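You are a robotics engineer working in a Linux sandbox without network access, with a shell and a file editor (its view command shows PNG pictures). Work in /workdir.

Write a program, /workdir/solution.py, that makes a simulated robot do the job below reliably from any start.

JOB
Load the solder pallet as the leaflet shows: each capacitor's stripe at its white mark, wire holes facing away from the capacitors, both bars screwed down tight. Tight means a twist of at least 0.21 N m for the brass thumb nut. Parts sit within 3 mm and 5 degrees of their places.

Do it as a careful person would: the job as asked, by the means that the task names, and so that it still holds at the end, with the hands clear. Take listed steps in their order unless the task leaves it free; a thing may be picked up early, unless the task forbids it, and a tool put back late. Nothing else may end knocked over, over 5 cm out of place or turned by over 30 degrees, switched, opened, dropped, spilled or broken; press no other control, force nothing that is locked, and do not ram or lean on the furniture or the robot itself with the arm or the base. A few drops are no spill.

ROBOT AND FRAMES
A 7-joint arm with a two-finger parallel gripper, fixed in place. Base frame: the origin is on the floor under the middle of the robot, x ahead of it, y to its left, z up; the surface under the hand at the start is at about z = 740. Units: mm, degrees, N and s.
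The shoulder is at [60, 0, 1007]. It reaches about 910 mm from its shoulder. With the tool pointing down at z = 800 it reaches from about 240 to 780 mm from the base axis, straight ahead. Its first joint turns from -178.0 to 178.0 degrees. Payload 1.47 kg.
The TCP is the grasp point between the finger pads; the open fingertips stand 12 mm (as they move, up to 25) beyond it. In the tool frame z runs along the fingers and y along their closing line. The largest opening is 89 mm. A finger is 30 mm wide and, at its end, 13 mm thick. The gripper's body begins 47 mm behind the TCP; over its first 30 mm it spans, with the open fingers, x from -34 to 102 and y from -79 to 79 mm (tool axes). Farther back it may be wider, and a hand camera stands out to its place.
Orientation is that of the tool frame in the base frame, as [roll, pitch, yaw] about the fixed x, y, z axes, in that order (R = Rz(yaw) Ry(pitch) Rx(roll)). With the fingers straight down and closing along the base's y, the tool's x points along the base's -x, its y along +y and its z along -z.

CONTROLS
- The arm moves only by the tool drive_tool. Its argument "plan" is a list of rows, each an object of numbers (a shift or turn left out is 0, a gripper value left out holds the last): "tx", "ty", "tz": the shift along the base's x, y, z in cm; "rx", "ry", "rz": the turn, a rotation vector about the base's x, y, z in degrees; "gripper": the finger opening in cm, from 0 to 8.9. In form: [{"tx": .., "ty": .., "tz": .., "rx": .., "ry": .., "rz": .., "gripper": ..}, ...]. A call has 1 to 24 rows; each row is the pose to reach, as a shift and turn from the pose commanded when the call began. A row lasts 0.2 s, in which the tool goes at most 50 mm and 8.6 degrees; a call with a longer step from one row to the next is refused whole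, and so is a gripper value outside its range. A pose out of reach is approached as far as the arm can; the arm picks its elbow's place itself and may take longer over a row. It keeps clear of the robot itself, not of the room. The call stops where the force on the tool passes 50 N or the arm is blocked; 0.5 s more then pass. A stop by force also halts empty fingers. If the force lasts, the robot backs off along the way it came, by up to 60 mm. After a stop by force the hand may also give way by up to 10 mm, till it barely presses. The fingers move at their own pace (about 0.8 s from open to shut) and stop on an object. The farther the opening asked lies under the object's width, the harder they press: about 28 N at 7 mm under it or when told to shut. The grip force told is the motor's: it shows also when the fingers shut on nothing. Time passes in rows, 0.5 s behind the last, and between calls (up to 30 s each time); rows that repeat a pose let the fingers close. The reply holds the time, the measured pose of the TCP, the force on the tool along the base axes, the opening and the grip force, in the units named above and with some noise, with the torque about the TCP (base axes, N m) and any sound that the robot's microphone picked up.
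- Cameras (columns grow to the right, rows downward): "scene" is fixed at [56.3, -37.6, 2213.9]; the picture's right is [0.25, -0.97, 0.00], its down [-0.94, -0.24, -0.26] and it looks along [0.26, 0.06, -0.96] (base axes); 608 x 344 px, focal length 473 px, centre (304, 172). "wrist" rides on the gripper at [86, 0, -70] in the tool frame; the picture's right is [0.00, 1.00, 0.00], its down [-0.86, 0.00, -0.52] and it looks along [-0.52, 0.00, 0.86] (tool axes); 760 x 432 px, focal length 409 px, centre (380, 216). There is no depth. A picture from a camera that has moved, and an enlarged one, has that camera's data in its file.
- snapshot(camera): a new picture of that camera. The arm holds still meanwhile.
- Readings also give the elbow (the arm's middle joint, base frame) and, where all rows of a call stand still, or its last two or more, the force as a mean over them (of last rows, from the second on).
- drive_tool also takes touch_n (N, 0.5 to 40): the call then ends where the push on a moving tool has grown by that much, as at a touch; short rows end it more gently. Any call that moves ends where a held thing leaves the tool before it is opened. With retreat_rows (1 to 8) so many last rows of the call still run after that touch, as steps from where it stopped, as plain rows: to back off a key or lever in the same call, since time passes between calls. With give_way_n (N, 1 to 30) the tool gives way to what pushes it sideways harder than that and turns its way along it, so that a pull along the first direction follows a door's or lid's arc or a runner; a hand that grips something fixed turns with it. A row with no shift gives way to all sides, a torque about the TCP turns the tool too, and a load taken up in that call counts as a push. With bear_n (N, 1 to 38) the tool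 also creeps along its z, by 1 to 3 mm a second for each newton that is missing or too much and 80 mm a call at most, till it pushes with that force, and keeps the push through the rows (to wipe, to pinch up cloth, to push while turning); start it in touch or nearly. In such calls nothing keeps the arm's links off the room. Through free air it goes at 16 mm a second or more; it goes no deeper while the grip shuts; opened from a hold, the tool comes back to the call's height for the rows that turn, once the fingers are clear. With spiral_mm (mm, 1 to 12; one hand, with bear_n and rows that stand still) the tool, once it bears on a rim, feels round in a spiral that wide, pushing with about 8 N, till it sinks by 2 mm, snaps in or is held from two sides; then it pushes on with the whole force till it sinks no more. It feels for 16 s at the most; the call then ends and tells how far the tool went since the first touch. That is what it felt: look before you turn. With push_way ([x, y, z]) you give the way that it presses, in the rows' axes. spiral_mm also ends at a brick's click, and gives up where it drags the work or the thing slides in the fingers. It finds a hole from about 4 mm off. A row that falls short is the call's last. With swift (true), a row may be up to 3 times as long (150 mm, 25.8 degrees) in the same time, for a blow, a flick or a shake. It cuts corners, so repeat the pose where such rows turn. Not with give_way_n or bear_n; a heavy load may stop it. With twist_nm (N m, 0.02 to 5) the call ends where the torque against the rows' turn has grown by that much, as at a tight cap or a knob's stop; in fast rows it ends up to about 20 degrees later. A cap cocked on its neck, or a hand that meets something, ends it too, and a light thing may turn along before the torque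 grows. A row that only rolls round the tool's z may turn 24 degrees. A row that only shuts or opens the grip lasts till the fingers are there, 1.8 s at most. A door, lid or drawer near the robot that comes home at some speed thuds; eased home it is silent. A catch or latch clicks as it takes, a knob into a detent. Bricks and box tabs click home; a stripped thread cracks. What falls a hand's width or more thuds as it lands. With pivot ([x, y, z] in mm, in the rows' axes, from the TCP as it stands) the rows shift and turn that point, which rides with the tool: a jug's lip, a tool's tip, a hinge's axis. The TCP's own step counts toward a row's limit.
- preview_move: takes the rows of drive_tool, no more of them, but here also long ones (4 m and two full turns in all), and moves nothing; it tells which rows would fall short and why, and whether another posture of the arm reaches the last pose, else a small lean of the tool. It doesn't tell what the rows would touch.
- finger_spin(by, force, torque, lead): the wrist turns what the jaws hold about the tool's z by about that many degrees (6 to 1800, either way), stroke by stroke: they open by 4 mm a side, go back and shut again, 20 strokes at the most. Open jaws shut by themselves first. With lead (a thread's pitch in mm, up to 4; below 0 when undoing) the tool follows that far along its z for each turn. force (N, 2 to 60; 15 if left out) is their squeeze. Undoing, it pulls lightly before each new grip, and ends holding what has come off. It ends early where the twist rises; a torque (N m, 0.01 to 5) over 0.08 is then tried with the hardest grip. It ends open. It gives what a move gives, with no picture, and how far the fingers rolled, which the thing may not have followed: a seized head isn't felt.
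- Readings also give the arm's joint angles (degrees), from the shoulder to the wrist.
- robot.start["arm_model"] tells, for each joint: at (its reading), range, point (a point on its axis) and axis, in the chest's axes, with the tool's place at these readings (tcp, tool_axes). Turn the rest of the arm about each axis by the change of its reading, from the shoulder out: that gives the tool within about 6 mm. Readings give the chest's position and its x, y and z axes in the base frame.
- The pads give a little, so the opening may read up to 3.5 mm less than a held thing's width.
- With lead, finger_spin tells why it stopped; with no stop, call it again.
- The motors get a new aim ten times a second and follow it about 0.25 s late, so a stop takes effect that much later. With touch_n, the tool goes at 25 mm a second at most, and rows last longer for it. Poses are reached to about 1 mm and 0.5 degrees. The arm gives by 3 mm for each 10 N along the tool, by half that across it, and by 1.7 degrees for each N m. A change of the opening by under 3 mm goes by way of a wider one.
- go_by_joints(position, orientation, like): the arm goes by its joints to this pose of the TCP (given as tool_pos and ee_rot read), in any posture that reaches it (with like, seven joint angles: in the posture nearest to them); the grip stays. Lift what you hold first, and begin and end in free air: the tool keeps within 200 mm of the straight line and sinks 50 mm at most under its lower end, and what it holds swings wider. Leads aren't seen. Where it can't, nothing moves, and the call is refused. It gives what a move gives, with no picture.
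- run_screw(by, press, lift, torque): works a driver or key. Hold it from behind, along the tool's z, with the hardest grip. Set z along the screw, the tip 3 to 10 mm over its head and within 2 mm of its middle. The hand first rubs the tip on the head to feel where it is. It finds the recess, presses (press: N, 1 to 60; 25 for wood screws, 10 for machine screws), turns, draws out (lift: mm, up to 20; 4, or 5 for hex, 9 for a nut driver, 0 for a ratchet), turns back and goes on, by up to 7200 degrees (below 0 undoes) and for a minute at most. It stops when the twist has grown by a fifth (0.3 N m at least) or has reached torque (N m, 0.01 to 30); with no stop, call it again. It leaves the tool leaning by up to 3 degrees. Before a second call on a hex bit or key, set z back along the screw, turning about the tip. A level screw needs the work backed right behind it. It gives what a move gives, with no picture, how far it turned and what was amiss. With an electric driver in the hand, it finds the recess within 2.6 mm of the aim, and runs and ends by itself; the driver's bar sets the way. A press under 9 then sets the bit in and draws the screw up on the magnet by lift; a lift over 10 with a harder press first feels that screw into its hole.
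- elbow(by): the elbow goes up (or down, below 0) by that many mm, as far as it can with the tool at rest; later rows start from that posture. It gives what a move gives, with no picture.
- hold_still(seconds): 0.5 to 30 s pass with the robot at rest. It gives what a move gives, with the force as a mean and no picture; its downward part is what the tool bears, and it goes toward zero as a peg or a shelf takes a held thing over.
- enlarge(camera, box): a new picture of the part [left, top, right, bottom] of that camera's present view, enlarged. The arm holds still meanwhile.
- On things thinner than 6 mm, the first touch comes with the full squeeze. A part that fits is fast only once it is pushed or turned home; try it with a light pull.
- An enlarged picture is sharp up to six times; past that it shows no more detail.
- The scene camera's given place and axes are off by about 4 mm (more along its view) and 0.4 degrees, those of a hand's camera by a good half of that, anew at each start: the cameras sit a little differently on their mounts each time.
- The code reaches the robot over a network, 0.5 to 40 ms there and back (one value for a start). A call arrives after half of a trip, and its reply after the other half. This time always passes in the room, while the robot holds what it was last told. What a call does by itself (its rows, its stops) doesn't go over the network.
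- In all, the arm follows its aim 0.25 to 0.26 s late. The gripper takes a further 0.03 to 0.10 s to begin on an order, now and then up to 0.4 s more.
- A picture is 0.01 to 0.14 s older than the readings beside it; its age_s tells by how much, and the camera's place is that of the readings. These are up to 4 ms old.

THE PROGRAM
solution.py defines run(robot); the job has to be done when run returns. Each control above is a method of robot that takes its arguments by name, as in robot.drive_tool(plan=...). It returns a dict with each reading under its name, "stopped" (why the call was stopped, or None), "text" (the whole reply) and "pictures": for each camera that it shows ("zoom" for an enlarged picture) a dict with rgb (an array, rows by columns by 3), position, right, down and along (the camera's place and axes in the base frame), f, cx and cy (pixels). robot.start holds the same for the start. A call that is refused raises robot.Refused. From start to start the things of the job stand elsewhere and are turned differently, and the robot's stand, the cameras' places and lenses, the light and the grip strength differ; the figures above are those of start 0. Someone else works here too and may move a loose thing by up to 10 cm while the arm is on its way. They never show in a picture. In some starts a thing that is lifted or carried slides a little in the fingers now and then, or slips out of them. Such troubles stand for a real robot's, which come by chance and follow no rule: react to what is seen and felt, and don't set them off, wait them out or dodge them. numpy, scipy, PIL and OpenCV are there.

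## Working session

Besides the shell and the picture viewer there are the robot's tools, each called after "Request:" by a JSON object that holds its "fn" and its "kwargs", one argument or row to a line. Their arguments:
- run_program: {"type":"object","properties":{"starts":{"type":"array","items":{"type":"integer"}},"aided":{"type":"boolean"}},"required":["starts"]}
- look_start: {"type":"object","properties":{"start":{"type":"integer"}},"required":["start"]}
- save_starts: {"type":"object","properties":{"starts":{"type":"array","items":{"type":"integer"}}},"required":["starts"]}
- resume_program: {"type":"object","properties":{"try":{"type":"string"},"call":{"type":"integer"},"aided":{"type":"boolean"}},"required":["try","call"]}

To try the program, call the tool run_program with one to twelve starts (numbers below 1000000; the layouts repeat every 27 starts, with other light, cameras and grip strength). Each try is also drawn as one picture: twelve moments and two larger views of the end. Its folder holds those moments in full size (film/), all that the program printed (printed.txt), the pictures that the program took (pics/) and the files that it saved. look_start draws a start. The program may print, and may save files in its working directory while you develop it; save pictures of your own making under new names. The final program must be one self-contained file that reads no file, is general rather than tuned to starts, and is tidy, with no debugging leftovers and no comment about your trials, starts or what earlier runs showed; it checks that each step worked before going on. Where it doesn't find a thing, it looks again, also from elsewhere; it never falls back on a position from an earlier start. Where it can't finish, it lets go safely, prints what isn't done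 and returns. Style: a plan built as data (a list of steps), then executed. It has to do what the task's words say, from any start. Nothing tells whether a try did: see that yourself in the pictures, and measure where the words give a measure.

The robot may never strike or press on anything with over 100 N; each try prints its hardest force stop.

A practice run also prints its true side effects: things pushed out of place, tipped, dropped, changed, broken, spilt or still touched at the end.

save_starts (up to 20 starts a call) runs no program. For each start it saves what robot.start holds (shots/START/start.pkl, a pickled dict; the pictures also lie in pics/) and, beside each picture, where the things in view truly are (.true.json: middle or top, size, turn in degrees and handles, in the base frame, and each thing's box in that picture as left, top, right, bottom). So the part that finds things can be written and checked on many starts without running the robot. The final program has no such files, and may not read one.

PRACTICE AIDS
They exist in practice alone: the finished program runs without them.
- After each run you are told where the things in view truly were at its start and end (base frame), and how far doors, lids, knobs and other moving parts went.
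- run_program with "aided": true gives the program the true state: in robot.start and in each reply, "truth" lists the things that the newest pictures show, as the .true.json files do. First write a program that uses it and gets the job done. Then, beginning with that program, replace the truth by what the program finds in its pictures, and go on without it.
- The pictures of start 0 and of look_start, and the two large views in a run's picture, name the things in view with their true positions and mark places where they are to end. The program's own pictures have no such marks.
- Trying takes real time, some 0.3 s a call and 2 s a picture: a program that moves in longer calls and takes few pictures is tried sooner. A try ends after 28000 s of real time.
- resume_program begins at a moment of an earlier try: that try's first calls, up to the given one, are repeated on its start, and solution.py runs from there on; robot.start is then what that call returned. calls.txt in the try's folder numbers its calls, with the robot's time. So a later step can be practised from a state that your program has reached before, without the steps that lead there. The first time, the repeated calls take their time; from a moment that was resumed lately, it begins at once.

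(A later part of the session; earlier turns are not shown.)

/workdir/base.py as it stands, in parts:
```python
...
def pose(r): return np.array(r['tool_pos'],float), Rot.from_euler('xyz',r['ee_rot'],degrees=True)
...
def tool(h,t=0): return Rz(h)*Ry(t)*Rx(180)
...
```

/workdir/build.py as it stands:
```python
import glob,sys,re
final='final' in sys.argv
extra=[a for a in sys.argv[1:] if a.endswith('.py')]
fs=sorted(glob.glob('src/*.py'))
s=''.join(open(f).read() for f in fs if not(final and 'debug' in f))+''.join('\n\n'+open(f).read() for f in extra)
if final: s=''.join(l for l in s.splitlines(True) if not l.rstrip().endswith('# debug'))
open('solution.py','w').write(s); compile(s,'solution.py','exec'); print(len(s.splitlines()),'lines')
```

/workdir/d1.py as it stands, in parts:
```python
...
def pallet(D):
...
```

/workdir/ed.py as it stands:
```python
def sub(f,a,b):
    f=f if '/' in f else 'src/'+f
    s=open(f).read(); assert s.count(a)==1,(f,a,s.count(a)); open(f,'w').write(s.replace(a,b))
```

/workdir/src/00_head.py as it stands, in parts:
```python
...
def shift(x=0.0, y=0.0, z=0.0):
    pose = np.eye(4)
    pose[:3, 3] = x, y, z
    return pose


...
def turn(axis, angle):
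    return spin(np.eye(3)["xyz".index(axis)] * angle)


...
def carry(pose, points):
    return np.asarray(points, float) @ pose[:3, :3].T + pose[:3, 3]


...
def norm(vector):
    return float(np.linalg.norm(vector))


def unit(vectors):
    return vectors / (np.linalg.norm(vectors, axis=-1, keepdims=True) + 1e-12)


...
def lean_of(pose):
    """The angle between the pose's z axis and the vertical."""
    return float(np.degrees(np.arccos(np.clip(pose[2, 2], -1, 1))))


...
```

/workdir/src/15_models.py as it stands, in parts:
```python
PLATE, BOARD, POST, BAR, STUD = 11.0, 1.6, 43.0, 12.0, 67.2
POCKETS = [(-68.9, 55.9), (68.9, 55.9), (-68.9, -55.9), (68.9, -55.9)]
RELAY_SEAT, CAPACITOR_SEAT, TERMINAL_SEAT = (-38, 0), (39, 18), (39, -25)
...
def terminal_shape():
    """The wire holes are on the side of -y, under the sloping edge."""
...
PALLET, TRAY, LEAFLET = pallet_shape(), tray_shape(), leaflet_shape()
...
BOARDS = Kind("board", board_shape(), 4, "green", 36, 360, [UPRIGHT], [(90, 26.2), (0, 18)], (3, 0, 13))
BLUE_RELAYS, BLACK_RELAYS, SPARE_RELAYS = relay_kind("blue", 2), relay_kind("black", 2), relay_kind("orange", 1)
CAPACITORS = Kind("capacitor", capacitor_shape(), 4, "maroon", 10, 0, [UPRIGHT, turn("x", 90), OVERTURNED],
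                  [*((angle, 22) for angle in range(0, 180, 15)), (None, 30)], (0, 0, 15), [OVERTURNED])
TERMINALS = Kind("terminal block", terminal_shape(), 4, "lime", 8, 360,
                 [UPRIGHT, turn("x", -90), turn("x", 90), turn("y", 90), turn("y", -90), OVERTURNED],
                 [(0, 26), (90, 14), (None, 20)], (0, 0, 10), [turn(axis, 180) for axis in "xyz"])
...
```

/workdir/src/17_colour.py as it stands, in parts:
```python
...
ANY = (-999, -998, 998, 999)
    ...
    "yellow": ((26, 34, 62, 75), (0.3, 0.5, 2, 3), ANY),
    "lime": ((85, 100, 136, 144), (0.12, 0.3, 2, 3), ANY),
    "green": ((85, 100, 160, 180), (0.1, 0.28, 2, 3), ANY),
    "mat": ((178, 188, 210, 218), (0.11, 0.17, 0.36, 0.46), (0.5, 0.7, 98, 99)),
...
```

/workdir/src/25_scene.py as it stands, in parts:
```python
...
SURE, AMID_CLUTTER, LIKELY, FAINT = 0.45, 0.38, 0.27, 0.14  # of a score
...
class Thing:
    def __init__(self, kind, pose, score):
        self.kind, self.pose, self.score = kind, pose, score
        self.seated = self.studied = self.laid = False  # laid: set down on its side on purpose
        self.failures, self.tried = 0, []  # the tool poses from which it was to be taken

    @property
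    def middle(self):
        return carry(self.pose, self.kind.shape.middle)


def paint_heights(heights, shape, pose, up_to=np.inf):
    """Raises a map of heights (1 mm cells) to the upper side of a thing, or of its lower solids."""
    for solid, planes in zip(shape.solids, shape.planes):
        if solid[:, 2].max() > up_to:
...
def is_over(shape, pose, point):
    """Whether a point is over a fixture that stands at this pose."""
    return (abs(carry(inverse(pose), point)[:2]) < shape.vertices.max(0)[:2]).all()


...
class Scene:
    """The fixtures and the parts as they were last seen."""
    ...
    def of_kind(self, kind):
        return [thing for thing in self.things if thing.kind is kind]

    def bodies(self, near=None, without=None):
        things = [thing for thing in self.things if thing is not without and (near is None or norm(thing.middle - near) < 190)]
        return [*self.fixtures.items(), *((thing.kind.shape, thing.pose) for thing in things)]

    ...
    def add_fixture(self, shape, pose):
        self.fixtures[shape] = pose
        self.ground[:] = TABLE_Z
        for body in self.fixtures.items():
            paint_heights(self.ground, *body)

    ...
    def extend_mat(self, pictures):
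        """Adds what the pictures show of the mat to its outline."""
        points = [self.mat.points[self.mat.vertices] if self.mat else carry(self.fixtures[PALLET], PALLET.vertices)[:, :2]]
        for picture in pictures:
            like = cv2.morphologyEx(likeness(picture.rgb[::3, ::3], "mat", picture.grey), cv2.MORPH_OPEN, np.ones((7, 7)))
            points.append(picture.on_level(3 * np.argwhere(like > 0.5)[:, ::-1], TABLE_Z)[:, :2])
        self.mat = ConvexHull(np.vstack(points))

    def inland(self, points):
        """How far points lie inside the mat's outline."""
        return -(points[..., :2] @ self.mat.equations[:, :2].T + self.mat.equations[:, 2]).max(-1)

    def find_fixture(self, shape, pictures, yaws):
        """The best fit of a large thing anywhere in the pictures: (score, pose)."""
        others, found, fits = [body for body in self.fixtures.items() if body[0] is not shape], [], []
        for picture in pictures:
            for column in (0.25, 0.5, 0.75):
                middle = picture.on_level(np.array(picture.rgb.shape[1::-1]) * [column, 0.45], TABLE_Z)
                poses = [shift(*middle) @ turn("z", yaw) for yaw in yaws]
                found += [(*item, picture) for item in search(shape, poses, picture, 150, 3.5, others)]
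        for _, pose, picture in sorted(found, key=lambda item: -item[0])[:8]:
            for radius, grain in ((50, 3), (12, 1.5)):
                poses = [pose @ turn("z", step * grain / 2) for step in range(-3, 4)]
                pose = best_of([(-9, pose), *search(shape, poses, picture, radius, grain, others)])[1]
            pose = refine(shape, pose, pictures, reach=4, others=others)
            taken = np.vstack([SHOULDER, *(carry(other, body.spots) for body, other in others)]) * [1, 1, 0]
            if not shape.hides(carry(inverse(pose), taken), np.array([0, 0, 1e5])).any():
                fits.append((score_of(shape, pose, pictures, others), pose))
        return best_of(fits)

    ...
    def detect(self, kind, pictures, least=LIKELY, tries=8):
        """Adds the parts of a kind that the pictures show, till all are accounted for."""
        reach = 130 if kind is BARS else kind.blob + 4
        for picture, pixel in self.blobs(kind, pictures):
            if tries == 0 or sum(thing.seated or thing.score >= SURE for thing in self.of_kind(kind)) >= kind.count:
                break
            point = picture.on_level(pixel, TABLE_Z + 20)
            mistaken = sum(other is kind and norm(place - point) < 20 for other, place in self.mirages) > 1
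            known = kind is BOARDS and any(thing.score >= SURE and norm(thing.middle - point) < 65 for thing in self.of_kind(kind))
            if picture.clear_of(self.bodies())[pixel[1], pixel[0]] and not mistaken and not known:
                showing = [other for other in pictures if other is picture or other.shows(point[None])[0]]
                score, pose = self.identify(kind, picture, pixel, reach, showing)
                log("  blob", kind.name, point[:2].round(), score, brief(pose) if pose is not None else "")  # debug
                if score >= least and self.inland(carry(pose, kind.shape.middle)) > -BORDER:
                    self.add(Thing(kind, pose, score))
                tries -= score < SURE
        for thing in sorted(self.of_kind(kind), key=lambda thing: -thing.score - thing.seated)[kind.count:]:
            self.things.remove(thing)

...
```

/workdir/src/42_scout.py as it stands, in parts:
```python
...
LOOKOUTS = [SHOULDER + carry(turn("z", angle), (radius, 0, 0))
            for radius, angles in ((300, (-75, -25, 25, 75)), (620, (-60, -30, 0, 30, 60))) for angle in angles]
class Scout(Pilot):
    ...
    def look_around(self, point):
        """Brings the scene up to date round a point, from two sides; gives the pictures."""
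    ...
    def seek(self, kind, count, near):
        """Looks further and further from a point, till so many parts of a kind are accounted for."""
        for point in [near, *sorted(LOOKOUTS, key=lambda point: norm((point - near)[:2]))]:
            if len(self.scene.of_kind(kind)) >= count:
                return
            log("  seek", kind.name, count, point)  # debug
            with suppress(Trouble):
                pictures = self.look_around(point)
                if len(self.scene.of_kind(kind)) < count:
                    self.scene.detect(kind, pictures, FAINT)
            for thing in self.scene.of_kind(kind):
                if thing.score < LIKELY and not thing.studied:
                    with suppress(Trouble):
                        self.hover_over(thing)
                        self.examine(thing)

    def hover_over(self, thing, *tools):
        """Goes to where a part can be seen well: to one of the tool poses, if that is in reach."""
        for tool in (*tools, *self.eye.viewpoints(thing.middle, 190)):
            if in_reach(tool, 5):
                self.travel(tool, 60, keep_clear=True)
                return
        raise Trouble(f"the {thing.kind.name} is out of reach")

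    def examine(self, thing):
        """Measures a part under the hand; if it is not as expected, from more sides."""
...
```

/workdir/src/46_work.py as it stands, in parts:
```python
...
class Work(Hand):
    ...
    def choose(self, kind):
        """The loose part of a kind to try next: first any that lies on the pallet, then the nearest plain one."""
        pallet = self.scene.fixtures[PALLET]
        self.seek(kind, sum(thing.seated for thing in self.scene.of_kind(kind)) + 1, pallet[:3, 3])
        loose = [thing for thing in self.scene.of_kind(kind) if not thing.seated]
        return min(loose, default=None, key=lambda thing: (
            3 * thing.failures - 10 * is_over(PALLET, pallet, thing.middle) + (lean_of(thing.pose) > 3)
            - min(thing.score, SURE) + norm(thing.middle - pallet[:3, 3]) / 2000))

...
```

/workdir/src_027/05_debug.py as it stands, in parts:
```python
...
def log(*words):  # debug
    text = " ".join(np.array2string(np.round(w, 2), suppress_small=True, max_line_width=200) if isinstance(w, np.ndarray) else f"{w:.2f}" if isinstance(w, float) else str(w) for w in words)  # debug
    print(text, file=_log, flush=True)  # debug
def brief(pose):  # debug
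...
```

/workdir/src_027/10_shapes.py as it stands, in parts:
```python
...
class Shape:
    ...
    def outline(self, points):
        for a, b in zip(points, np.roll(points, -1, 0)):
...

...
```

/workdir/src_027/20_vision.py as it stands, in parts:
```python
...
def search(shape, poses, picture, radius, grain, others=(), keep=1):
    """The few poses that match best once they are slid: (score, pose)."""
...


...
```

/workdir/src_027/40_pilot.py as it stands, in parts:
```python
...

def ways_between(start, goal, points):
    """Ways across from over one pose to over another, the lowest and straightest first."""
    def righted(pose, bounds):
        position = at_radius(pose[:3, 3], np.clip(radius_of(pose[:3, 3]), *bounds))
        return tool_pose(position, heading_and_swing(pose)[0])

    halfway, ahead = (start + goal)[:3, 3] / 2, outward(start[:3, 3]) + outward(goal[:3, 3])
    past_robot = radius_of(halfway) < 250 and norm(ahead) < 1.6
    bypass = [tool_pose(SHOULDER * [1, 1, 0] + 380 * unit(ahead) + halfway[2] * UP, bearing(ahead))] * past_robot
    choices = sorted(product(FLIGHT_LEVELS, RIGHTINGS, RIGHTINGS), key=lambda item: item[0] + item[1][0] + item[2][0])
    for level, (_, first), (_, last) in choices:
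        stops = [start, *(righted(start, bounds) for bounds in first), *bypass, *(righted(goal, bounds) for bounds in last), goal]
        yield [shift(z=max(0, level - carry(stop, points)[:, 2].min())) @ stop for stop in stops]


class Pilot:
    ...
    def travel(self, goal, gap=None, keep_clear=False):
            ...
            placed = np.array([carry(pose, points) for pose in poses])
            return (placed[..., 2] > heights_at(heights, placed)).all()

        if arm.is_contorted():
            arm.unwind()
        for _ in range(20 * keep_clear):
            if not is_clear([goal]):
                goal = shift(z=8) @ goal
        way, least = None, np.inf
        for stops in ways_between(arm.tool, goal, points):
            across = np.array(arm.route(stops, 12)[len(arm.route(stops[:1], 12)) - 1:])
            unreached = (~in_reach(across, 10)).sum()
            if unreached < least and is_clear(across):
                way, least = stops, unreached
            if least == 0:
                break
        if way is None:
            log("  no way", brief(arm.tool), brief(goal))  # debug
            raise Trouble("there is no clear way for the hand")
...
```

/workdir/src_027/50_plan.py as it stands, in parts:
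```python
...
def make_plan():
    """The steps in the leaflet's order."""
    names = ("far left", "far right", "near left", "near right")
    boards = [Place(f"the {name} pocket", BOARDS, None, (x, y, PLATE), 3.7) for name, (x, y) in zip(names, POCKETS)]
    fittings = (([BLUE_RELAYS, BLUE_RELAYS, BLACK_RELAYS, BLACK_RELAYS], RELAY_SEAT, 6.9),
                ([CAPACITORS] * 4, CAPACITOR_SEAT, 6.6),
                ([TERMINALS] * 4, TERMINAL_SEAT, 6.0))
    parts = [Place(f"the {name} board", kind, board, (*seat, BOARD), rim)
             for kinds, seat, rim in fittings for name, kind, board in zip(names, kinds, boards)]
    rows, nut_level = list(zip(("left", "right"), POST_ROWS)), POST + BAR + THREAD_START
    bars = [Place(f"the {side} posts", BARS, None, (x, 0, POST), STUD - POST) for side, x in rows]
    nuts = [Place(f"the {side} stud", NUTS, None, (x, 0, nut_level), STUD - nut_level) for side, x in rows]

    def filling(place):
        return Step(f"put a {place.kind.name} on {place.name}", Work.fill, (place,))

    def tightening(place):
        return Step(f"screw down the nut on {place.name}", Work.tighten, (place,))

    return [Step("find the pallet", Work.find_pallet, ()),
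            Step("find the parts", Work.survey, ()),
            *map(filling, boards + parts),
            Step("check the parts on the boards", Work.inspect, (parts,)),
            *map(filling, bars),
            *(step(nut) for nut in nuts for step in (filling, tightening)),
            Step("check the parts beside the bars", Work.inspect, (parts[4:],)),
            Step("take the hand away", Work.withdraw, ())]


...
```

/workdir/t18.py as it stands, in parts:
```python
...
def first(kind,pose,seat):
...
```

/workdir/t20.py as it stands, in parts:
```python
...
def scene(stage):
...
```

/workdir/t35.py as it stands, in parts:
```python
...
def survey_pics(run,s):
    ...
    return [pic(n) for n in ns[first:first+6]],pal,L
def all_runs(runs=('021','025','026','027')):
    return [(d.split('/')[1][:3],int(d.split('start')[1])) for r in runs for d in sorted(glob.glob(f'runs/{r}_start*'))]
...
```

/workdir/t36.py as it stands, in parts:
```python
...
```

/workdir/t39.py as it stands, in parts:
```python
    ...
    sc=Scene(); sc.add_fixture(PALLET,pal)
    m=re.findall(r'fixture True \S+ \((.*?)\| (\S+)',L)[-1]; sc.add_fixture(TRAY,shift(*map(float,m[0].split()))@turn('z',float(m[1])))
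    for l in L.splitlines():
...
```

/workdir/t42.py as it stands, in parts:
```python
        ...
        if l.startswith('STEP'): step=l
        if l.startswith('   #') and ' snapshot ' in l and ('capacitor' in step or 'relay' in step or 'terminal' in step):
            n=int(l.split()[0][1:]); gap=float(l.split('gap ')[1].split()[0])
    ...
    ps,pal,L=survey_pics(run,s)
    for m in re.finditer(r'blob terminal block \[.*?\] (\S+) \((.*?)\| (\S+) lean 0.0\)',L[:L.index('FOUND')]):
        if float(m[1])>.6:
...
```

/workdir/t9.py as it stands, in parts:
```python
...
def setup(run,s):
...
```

```bash
cd /workdir && export OMP_NUM_THREADS=1 OPENBLAS_NUM_THREADS=1 && cp -r src src_028 && python - <<'E'
from ed import sub
sub('17_colour.py','''    "lime": ((85, 100, 136, 144), (0.12, 0.3, 2, 3), ANY),
''','''    "lime": ((85, 100, 136, 144), (0.24, 0.35, 2, 3), ANY),
    "lit lime": ((85, 100, 136, 144), (0.24, 0.35, 2, 3), (0.8, 1.25, 98, 99)),
''')
sub('15_models.py','terminal_shape(), 4, "lime", 8','terminal_shape(), 4, "lit lime", 8')
sub('25_scene.py','''    @property
    def middle(self):
        return carry(self.pose, self.kind.shape.middle)
''','''    @property
    def middle(self):
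        return carry(self.pose, self.kind.shape.middle)

    @property
    def sure(self):
        return self.seated or self.studied or self.score >= SURE
''')
sub('25_scene.py','''    def bodies(self, near''','''    def has(self, count, kind):
        """Whether so many parts of a kind are known for sure."""
        return sum(thing.sure for thing in self.of_kind(kind)) >= count

    def bodies(self, near''')
sub('25_scene.py','''if tries == 0 or sum(thing.seated or thing.score >= SURE for thing in self.of_kind(kind)) >= kind.count:''','''if tries == 0 or self.has(kind.count, kind):''')
sub('25_scene.py','''key=lambda thing: -thing.score - thing.seated)[kind.count:]''','''key=lambda thing: -thing.score - thing.seated - thing.sure)[kind.count:]''')
sub('25_scene.py','''    def find_fixture(self''','''    def drawn_inland(self, point, depth):
        """The point, moved as far as it takes to lie so deep inside the mat's outline."""
        for *normal, offset in self.mat.equations:
            point = point - max(0, depth + point[:2] @ normal + offset) * np.append(normal, 0)
        return point

    def find_fixture(self''')
sub('42_scout.py','''        for point in [near, *sorted(LOOKOUTS, key=lambda point: norm((point - near)[:2]))]:
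            if len(self.scene.of_kind(kind)) >= count:
                return
            log("  seek", kind.name, count, point)  # debug
            with suppress(Trouble):
                pictures = self.look_around(point)
                if len(self.scene.of_kind(kind)) < count:
                    self.scene.detect(kind, pictures, FAINT)
            for thing in self.scene.of_kind(kind):
                if thing.score < LIKELY and not thing.studied:
                    with suppress(Trouble):
                        self.hover_over(thing)
                        self.examine(thing)
''','''        for point in [near, *sorted(LOOKOUTS, key=lambda point: norm((point - near)[:2]))]:
            if self.makes_sure(count, kind):
                return
            log("  seek", kind.name, count, point)  # debug
            with suppress(Trouble):
                pictures = self.look_around(point)
                for _ in range(2):
                    if not self.makes_sure(count, kind):
                        self.scene.detect(kind, pictures, FAINT)

    def makes_sure(self, count, kind):
        """Examines doubtful parts of a kind till so many are known for sure; tells whether they are."""
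        for thing in sorted(self.scene.of_kind(kind), key=lambda thing: -thing.score):
            if not thing.sure and not self.scene.has(count, kind):
                with suppress(Trouble):
                    self.hover_over(thing)
                    self.examine(thing)
        return self.scene.has(count, kind)
''')
sub('46_work.py','''            3 * thing.failures - 10 * is_over(PALLET, pallet, thing.middle) + (lean_of(thing.pose) > 3)
            - min(thing.score, SURE) + norm(thing.middle - pallet[:3, 3]) / 2000))''','''            3 * thing.failures - thing.sure * (2 + 10 * is_over(PALLET, pallet, thing.middle))
            + (lean_of(thing.pose) > 3) + norm(thing.middle - pallet[:3, 3]) / 2000))''')
E
grep -n "count, back" -A3 src/44_hand.py
```

```text
161:            count, back = len(self.scene.of_kind(thing.kind)), (thing.middle - here) * [1, 1, 0]
162-            self.scene.things.remove(thing)
163-            self.seek(thing.kind, count, here + min(norm(back), 90) * unit(back))
164-        else:
```

```bash
cd /workdir && export OMP_NUM_THREADS=1 OPENBLAS_NUM_THREADS=1 && python - <<'E'
from ed import sub
sub('44_hand.py','''            count, back = len(self.scene.of_kind(thing.kind)), (thing.middle - here) * [1, 1, 0]
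            self.scene.things.remove(thing)
            self.seek(thing.kind, count, here + min(norm(back), 90) * unit(back))
''','''            self.scene.things.remove(thing)
            back = (thing.middle - here) * [1, 1, 0]
            self.seek(thing.kind, self.scene.known(thing.kind) + 1, here + min(norm(back), 90) * unit(back))
''')
sub('25_scene.py','''    def has(self, count, kind):
        """Whether so many parts of a kind are known for sure."""
        return sum(thing.sure for thing in self.of_kind(kind)) >= count
''','''    def known(self, kind):
        """How many parts of a kind are known for sure."""
        return sum(thing.sure for thing in self.of_kind(kind))
''')
sub('25_scene.py','self.has(kind.count, kind):','self.known(kind) >= kind.count:')
sub('42_scout.py','and not self.scene.has(count, kind):','and self.scene.known(kind) < count:')
sub('42_scout.py','return self.scene.has(count, kind)','return self.scene.known(kind) >= count')
sub('40_pilot.py','''def ways_between(start, goal, points):
    """Ways across from over one pose to over another, the lowest and straightest first."""
''','''def ways_between(starts, goal, points):
    """Ways across, over the first poses and on to over a goal, the lowest and straightest first."""
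''')
sub('40_pilot.py','''    halfway, ahead = (start''','''    start = starts[-1]
    halfway, ahead = (start''')
sub('40_pilot.py','stops = [start, *(righted','stops = [*starts, *(righted')
sub('40_pilot.py','''        way, least = None, np.inf
        for stops in ways_between(arm.tool, goal, points):
''','''        way, least, starts, here = None, np.inf, [arm.tool], arm.tool[:3, 3]
        if self.hold and self.scene.inland(here) < 75:  # a part is not carried along the table's edge
            starts.append(shift(*self.scene.drawn_inland(here, 110) - here) @ arm.tool)
            log("  INLAND", brief(starts[0]), brief(starts[1]))  # debug
        for stops in ways_between(starts, goal, points):
''')
E
python build.py && python chk.py | grep -v "unused local"
cat > t44.py <<'E'
# terminal detection in look_around pairs after drops
from t35 import *
cases=[('028',179),('025',61),('025',103),('025',120),('026',126),('026',132),('027',160),('027',163),('027',158),('028',184),('028',185),('021',61)]
for run,s in cases[int(sys.argv[1])::2]:
    pic,P,pal,L=setup(run,s); lines=L.splitlines(); step=''; cnt=0; snaps=[]
    sc=Scene(); sc.add_fixture(PALLET,pal)
    m=re.findall(r'fixture True \S+ \((.*?)\| (\S+)',L)[-1]; sc.add_fixture(TRAY,shift(*map(float,m[0].split()))@turn('z',float(m[1])))
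    sc.extend_mat(survey_pics(run,s)[0])
    boards=[Thing(BOARDS,pal@shift(x,y,PLATE),1) for x,y in POCKETS]
    loads=[Thing(k,b.pose@shift(*seat,BOARD),1) for b in boards for k,seat in ((BLUE_RELAYS,RELAY_SEAT),(CAPACITORS,CAPACITOR_SEAT))]
    for i,l in enumerate(lines):
        if l.startswith('STEP'): step=l
        if l.startswith('   #') and ' snapshot ' in l: snaps.append(int(l.split()[0][1:]))
        if l.startswith('  blob terminal') and 'terminal' in step and not lines[i-1].startswith('  blob terminal') and cnt<6:
            cnt+=1; ps=[pic(n) for n in snaps[-2:]]; sc.things=boards+loads
            k=['far left','far right','near left','near right'].index(re.search('(far|near) \\w+',step)[0])
            for b in boards[:k]: t=Thing(TERMINALS,b.pose@shift(*TERMINAL_SEAT,BOARD),1); t.seated=True; sc.things.append(t)
            sc.detect(TERMINALS,ps,FAINT)
            print(run,s,snaps[-1],'old',l[22:],'\n      new',[(round(float(t.score),2),tuple(int(v) for v in t.middle)) for t in sc.of_kind(TERMINALS) if not t.seated],flush=True)
E
(python t44.py 0 > o1.txt 2>&1 &) ; python t44.py 1 > o2.txt 2>&1; sleep 20; cat o1.txt o2.txt
```

```text
2132 lines
unused {'run', '_pickle'}
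unused methods set()
028 179 432 old [455. -89.] 0.46 (442.2 -83.2 763.9 | -135.2 lean 90.0) 
      new [(0.3, (617, 77, 752))]
028 179 445 old [344. -92.] 0.34 (336.5 -93.3 770.9 | -91.0 lean 0.0) 
      new [(0.31, (699, -5, 750)), (0.32, (722, -16, 750)), (0.35, (712, 41, 749))]
028 179 459 old [343. -92.] 0.42 (347.4 -100.4 763.9 | 80.6 lean 90.0) 
      new [(0.81, (619, 78, 750)), (0.29, (702, -8, 749))]
028 179 472 old [457. -88.] 0.49 (459.3 -92.5 763.9 | -154.7 lean 90.0) 
      new [(0.24, (614, 78, 752))]
028 179 487 old [438.  19.] 0.33 (441.0 24.9 763.9 | 14.1 lean 90.0) 
      new [(0.3, (702, -2, 749)), (0.4, (739, -16, 752)), (0.29, (707, 34, 750))]
028 179 502 old [ 436. -119.] 0.40 (443.3 -125.4 763.9 | -104.6 lean 90.0) 
      new []
025 103 592 old [462. 139.] 0.66 (451.2 132.1 746.9 | 89.5 lean 90.0) 
      new [(0.66, (461, 132, 746)), (0.89, (694, 316, 762))]
026 126 359 old [621. -24.] 0.76 (616.6 -14.6 746.9 | 23.0 lean 90.0) 
      new [(0.77, (620, -23, 746)), (0.33, (804, 2, 750)), (0.26, (798, -38, 747))]
026 126 418 old [ 458. -109.] 0.77 (460.4 -105.3 740.0 | 149.8 lean 0.0) 
      new [(0.79, (620, -23, 746)), (0.77, (460, -105, 750))]
027 160 557 old [ 466. -156.] 0.80 (465.9 -155.1 740.0 | 19.3 lean 0.0) 
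      new [(0.79, (465, -155, 750))]
027 158 593 old [579. 155.] 0.79 (582.7 157.0 740.0 | -46.5 lean 0.0) 
      new [(0.77, (582, 156, 750))]
027 158 1304 old [ 451. -281.] 0.53 (442.4 -283.3 752.9 | 138.2 lean 90.0) 
      new [(0.53, (451, -278, 752)), (0.79, (476, -99, 761))]
027 158 1417 old [ 457. -273.] 0.48 (455.7 -272.1 740.0 | -170.6 lean 0.0) 
      new [(0.78, (476, -99, 761)), (0.48, (455, -271, 750))]
027 158 1447 old [ 441. -371.] 0.46 (441.0 -373.4 740.0 | -148.9 lean 0.0) 
      new [(0.78, (476, -99, 761)), (0.47, (456, -283, 752))]
027 158 1538 old [502.  57.] 0.48 (482.6 49.8 763.9 | -18.6 lean 90.0) 
      new [(0.56, (473, -94, 763)), (0.47, (473, 38, 761))]
027 158 2150 old [422.  65.] 0.51 (440.7 59.5 763.9 | 98.8 lean 90.0) 
      new [(0.49, (473, 38, 761))]
028 185 410 old [384. 221.] 0.84 (384.1 221.7 752.0 | -3.1 lean 0.0) 
      new [(0.84, (384, 221, 762))]
025 61 405 old [380. 130.] 0.64 (388.4 128.7 764.9 | 19.1 lean 90.0) 
      new [(0.64, (379, 124, 764)), (0.81, (502, 270, 762))]
025 61 504 old [ 408. -301.] 0.76 (417.7 -302.1 752.9 | 171.7 lean 90.0) 
      new [(0.76, (407, -301, 752))]
025 120 434 old [633. 167.] 0.73 (633.8 166.2 759.9 | -82.8 lean 0.0) 
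      new [(0.71, (633, 166, 749)), (0.81, (442, 419, 762))]
026 132 490 old [392. -41.] 0.52 (380.9 -37.4 751.0 | 90.0 lean 0.0) 
      new [(0.52, (381, -35, 761))]
027 163 515 old [700.  42.] 0.84 (700.1 41.8 740.0 | -174.6 lean 0.0) 
      new [(0.78, (705, 111, 750)), (0.83, (700, 41, 750)), (0.87, (744, -64, 750)), (0.3, (847, 76, 750))]
028 184 491 old [ 527. -250.] 0.84 (524.6 -252.9 740.0 | 7.8 lean 0.0) 
      new [(0.84, (524, -253, 750)), (0.33, (857, -114, 749)), (0.29, (874, -264, 750))]
021 61 458 old [538. 264.] 0.73 (539.0 268.0 752.0 | 127.8 lean 0.0) 
      new [(0.73, (539, 268, 762))]
```

```bash
cd /workdir && export OMP_NUM_THREADS=1 OPENBLAS_NUM_THREADS=1 && sed -i "s/def all_runs(runs=('021','025','026','027'))/def all_runs(runs=('021','025','026','027','028'))/" t35.py && (timeout 560 python t36.py 0 > o1.txt 2>&1 &) ; timeout 560 python t36.py 1 > o2.txt 2>&1; sleep 10; cat o1.txt o2.txt | wc -l; cat o1.txt o2.txt | sed 's/ spots.*//; s/mat \[.*\] \[[^]]*\] \([0-9]*s\)/\1/' | grep -v "^... [0-9]* [0-9]*s least" | grep -i "terminal\|error\|relay \[0\|nut\|board\|bar" | cut -c1-220
```

```text
59
027 158 17s | terminal block [0.75, 0.37, 0.77, 0.76] | capacitor [0.63, 0.66, 0.71, 0.44] least inland 18
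028 177 16s | terminal block [0.43, 0.67, 0.73, 0.65] | capacitor [0.54, 0.55, 0.49, 0.39] | miss terminal block [422.0, 283.0, 747.0] 6 least inland 33
021 91 8s | bar [0.38, np.float64(0.58)] least inland 1
```

```bash
cd /workdir && python build.py final && awk 'length>120{print FILENAME":"FNR": "length": "$0}' solution.py | cut -c1-200; python build.py >/dev/null
```

```text
2087 lines
solution.py:332: 127:     sleeve = np.vstack([circle(0, 0, 6, 0, 8), circle(0, 0, 11, 8, 12), circle(0, 0, 11, 24, 12), circle(0, 0, 9.8, 29.6, 12)])
solution.py:526: 130:     sideways = np.linspace(-1, 1, 5)[:, None] * np.clip(0.4 * scale, 1.0, 3.0)[:, None, None] * (normals[:, None, ::-1] * [-1, 1])
solution.py:527: 123:     pixels = (picture.project(points)[:, None, None] + offsets[:, None, None] * normals[:, None, None] + sideways[:, None])
solution.py:607: 130:     return edge_agreement(shape, pose, pictures, others) * (glare + (1 - glare) * colour_agreement(shape, pose, pictures, others))
solution.py:679: 137:         return np.concatenate([values[:6] / [3, 3, 3, 0.25, 0.25, 0.25], *(miss / doubt for miss, doubt in zip(misses(values), doubts))])
solution.py:762: 127:     poses = [pose @ turned_about(np.eye(4), kind.shape.middle, turn_between(UPRIGHT, like)) for like in (UPRIGHT, *kind.likes)]
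solution.py:807: 127:         things = [thing for thing in self.things if thing is not without and (near is None or norm(thing.middle - near) < 190)]
solution.py:832: 123:         points = [self.mat.points[self.mat.vertices] if self.mat else carry(self.fixtures[PALLET], PALLET.vertices)[:, :2]]
solution.py:834: 122:             like = cv2.morphologyEx(likeness(picture.rgb[::3, ::3], "mat", picture.grey), cv2.MORPH_OPEN, np.ones((7, 7)))
solution.py:869: 122:         floors = [float(level) for level in np.unique(levels) if (levels == level).mean() > 0.15 and level < TABLE_Z + 14]
solution.py:887: 129:                     fits.append((score_of(shape, pose, pictures, others) * (0.8 if afloat else 1) * min(1, in_view / 0.6), pose))
solution.py:907: 122:             heat = cv2.GaussianBlur(like, (0, 0), sigma / cell) - 0.8 * cv2.GaussianBlur(like, (0, 0), 2.5 * sigma / cell)
solution.py:918: 139:         rivals = [other for other in self.things if norm(other.middle - thing.middle) < (40 if other.kind is thing.kind is BOARDS else 11)]
solution.py:930: 131:             known = kind is BOARDS and any(thing.score >= SURE and norm(thing.middle - point) < 65 for thing in self.of_kind(kind))
solution.py:937: 121:         for thing in sorted(self.of_kind(kind), key=lambda thing: -thing.score - thing.seated - thing.sure)[kind.count:]:
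solution.py:945: 125:             showing = [picture for picture in pictures if picture.shows(carry(thing.pose, shape.spots), others).mean() > 0.8]
solution.py:979: 121:         """Fits a part closely round its known pose, and round each that looks like it: (score, pose), the best first."""
solution.py:987: 130:             turns = [turned_about(pose, thing.middle, angle * UP) for angle in ((0, -4, 4, -9, 9) if thing.kind.period else (0,))]
solution.py:988: 123:             return best_of(map(fitted, [pose, *(found for _, found in search(shape, turns, pictures[0], 7, 0.7, others))]))
solution.py:1023: 126:         best = best_of([*self.confirm(thing, pictures), self.fit(kind, kind.rests, pictures[-1], pixel, 18, pictures, thing)])
solution.py:1088: 128:     cost = np.interp(span, (620, 637, 642), (0, 2, 6)) + np.interp(bend, (15, 26), (3, 0)) + np.interp(roll, (150, 180), (0, 2))
solution.py:1160: 127:             poses += [tool_pose(start[:3, 3] + t * way, heading + t * (new_heading - heading), swing + t * (new_swing - swing))
solution.py:1180: 133:         for goal in (shift(z=np.clip(point[2] - self.tool[2, 3], 0, 110)) @ self.tool, shift(*point - self.tool[:3, 3]) @ self.tool):
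solution.py:1198: 135:         return self.drive([shift(*np.asarray(way) * (row + 1) / count) @ self.tool for row in range(count)], touch_n=force) is not None
solution.py:1258: 125:         costs = strain(tools) + [(180 - lean_of(tool)) / 15 + norm(turn_between(self.arm.tool, tool)) / 90 for tool in tools]
solution.py:1302: 123:         face = face[np.all([kind.shape.contains(face + side * (width / 2 - 0.5) * closing[:3, 1]) for side in (-1, 1)], 0)]
solution.py:1324: 126:         self.grown = [cv2.dilate(heights, cv2.getStructuringElement(cv2.MORPH_ELLIPSE, (int(2 * margin) | 1,) * 2)) + HEADROOM
solution.py:1340: 125:         costs = np.where(lean < MOST_LEAN, (lean / 25) ** 2 + np.maximum(strain(tools), strain(shift(z=40) @ tools)), np.inf)
solution.py:1373: 122:         moves += [Move(grasp.cost + cost + extra, grasp, goal) for grasp, cost in zip(grasps, costs) if np.isfinite(cost)]
solution.py:1385: 126:             if lean < MOST_LEAN and carry(tool, hand_points(grasp.width, grasp.width + SPARE_OPENING))[:, 2].min() > HEADROOM:
solution.py:1457: 132:         stops = [*starts, *(righted(start, bounds) for bounds in first), *bypass, *(righted(goal, bounds) for bounds in last), goal]
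solution.py:1509: 126:         arm.move(*(pose for pose, after in zip(way, way[1:] + [goal]) if norm(pose - after) > 0.01), goal, gap=gap, step=step)
solution.py:1530: 124:         for x, y, heading in ((440, 0, 0), (480, 150, 90), (480, -150, -90), (480, -400, -90), (600, 0, 0), (480, 400, 90)):
solution.py:1554: 126:         pockets = sorted((carry(pallet, (x, y, PLATE)) for x, y in POCKETS), key=lambda point: bearing(point - pallet[:3, 3]),
solution.py:1558: 126:         showing = [picture for picture in map(self.eye.corrected, pictures) if len(picture.edges_of(PALLET, pallet)[0]) > 250]
solution.py:1590: 129:             tools = [self.eye.pose_to_see(point, 330, bearing(outward(point)) + sign * side, True) for side in (60, 90, 120, 30)]
solution.py:1635: 122:         doubtful = score < SURE or askew or best_of(rivals)[0] > 0.92 * score or (lean_of(pose) > 3 and not thing.studied)
solution.py:1636: 137:         if doubtful and (colour_agreement(shape, pose, pictures, others) > 0.15 or edge_agreement(shape, pose, pictures, others) > FIRM):
solution.py:1687: 140:                   for aside, depth, angle in (*product((-5, 0, 5), (0, 4, 8), (-20, -8, 0, 8, 20)), *product((0,), range(12, 31, 3), (0,)))]
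solution.py:1701: 137:             if any(norm(turn_between(tool, other)) < 6 and norm(tool - other) < 15 for tool in tools for other in refused + thing.tried):
solution.py:1724: 124:         above = (carry(thing.pose, shape.vertices) @ out).max() - (carry(tool, hand_points(grasp.width, 0)) @ out).min() + 4
solution.py:1797: 132:             yield from (move.goal for move in moves_to_table(self.scene, room, kind, rests, [Grasp(inverse(pose), None, width, 0)]))
solution.py:1806: 122:             goal = next((goal for goal in self.resting_places() if all(norm(goal - other) > 40 for other in tried)), None)
solution.py:1856: 123:         return [seat @ turn("z", angle) for angle in range(0, 360, 30 if place.kind is NUTS else place.kind.period or 360)]
solution.py:1865: 128:             others = [body for body in self.scene.bodies(self.arm.tool[:3, 3]) if body[1] is not pose and body[0] is not PALLET]
solution.py:1987: 123:             reply = self.arm.call("finger_spin", by=min(angle, 1080), force=force, torque=TIGHTENING_NM, lead=THREAD_PITCH)
solution.py:2019: 137:         poses = [refine(shape, shift(z=z) @ lowest, [picture], (0.3, 0.3, 3, 0, 0, 0), reach=1.5, others=others) for z in range(0, 8, 2)]
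```

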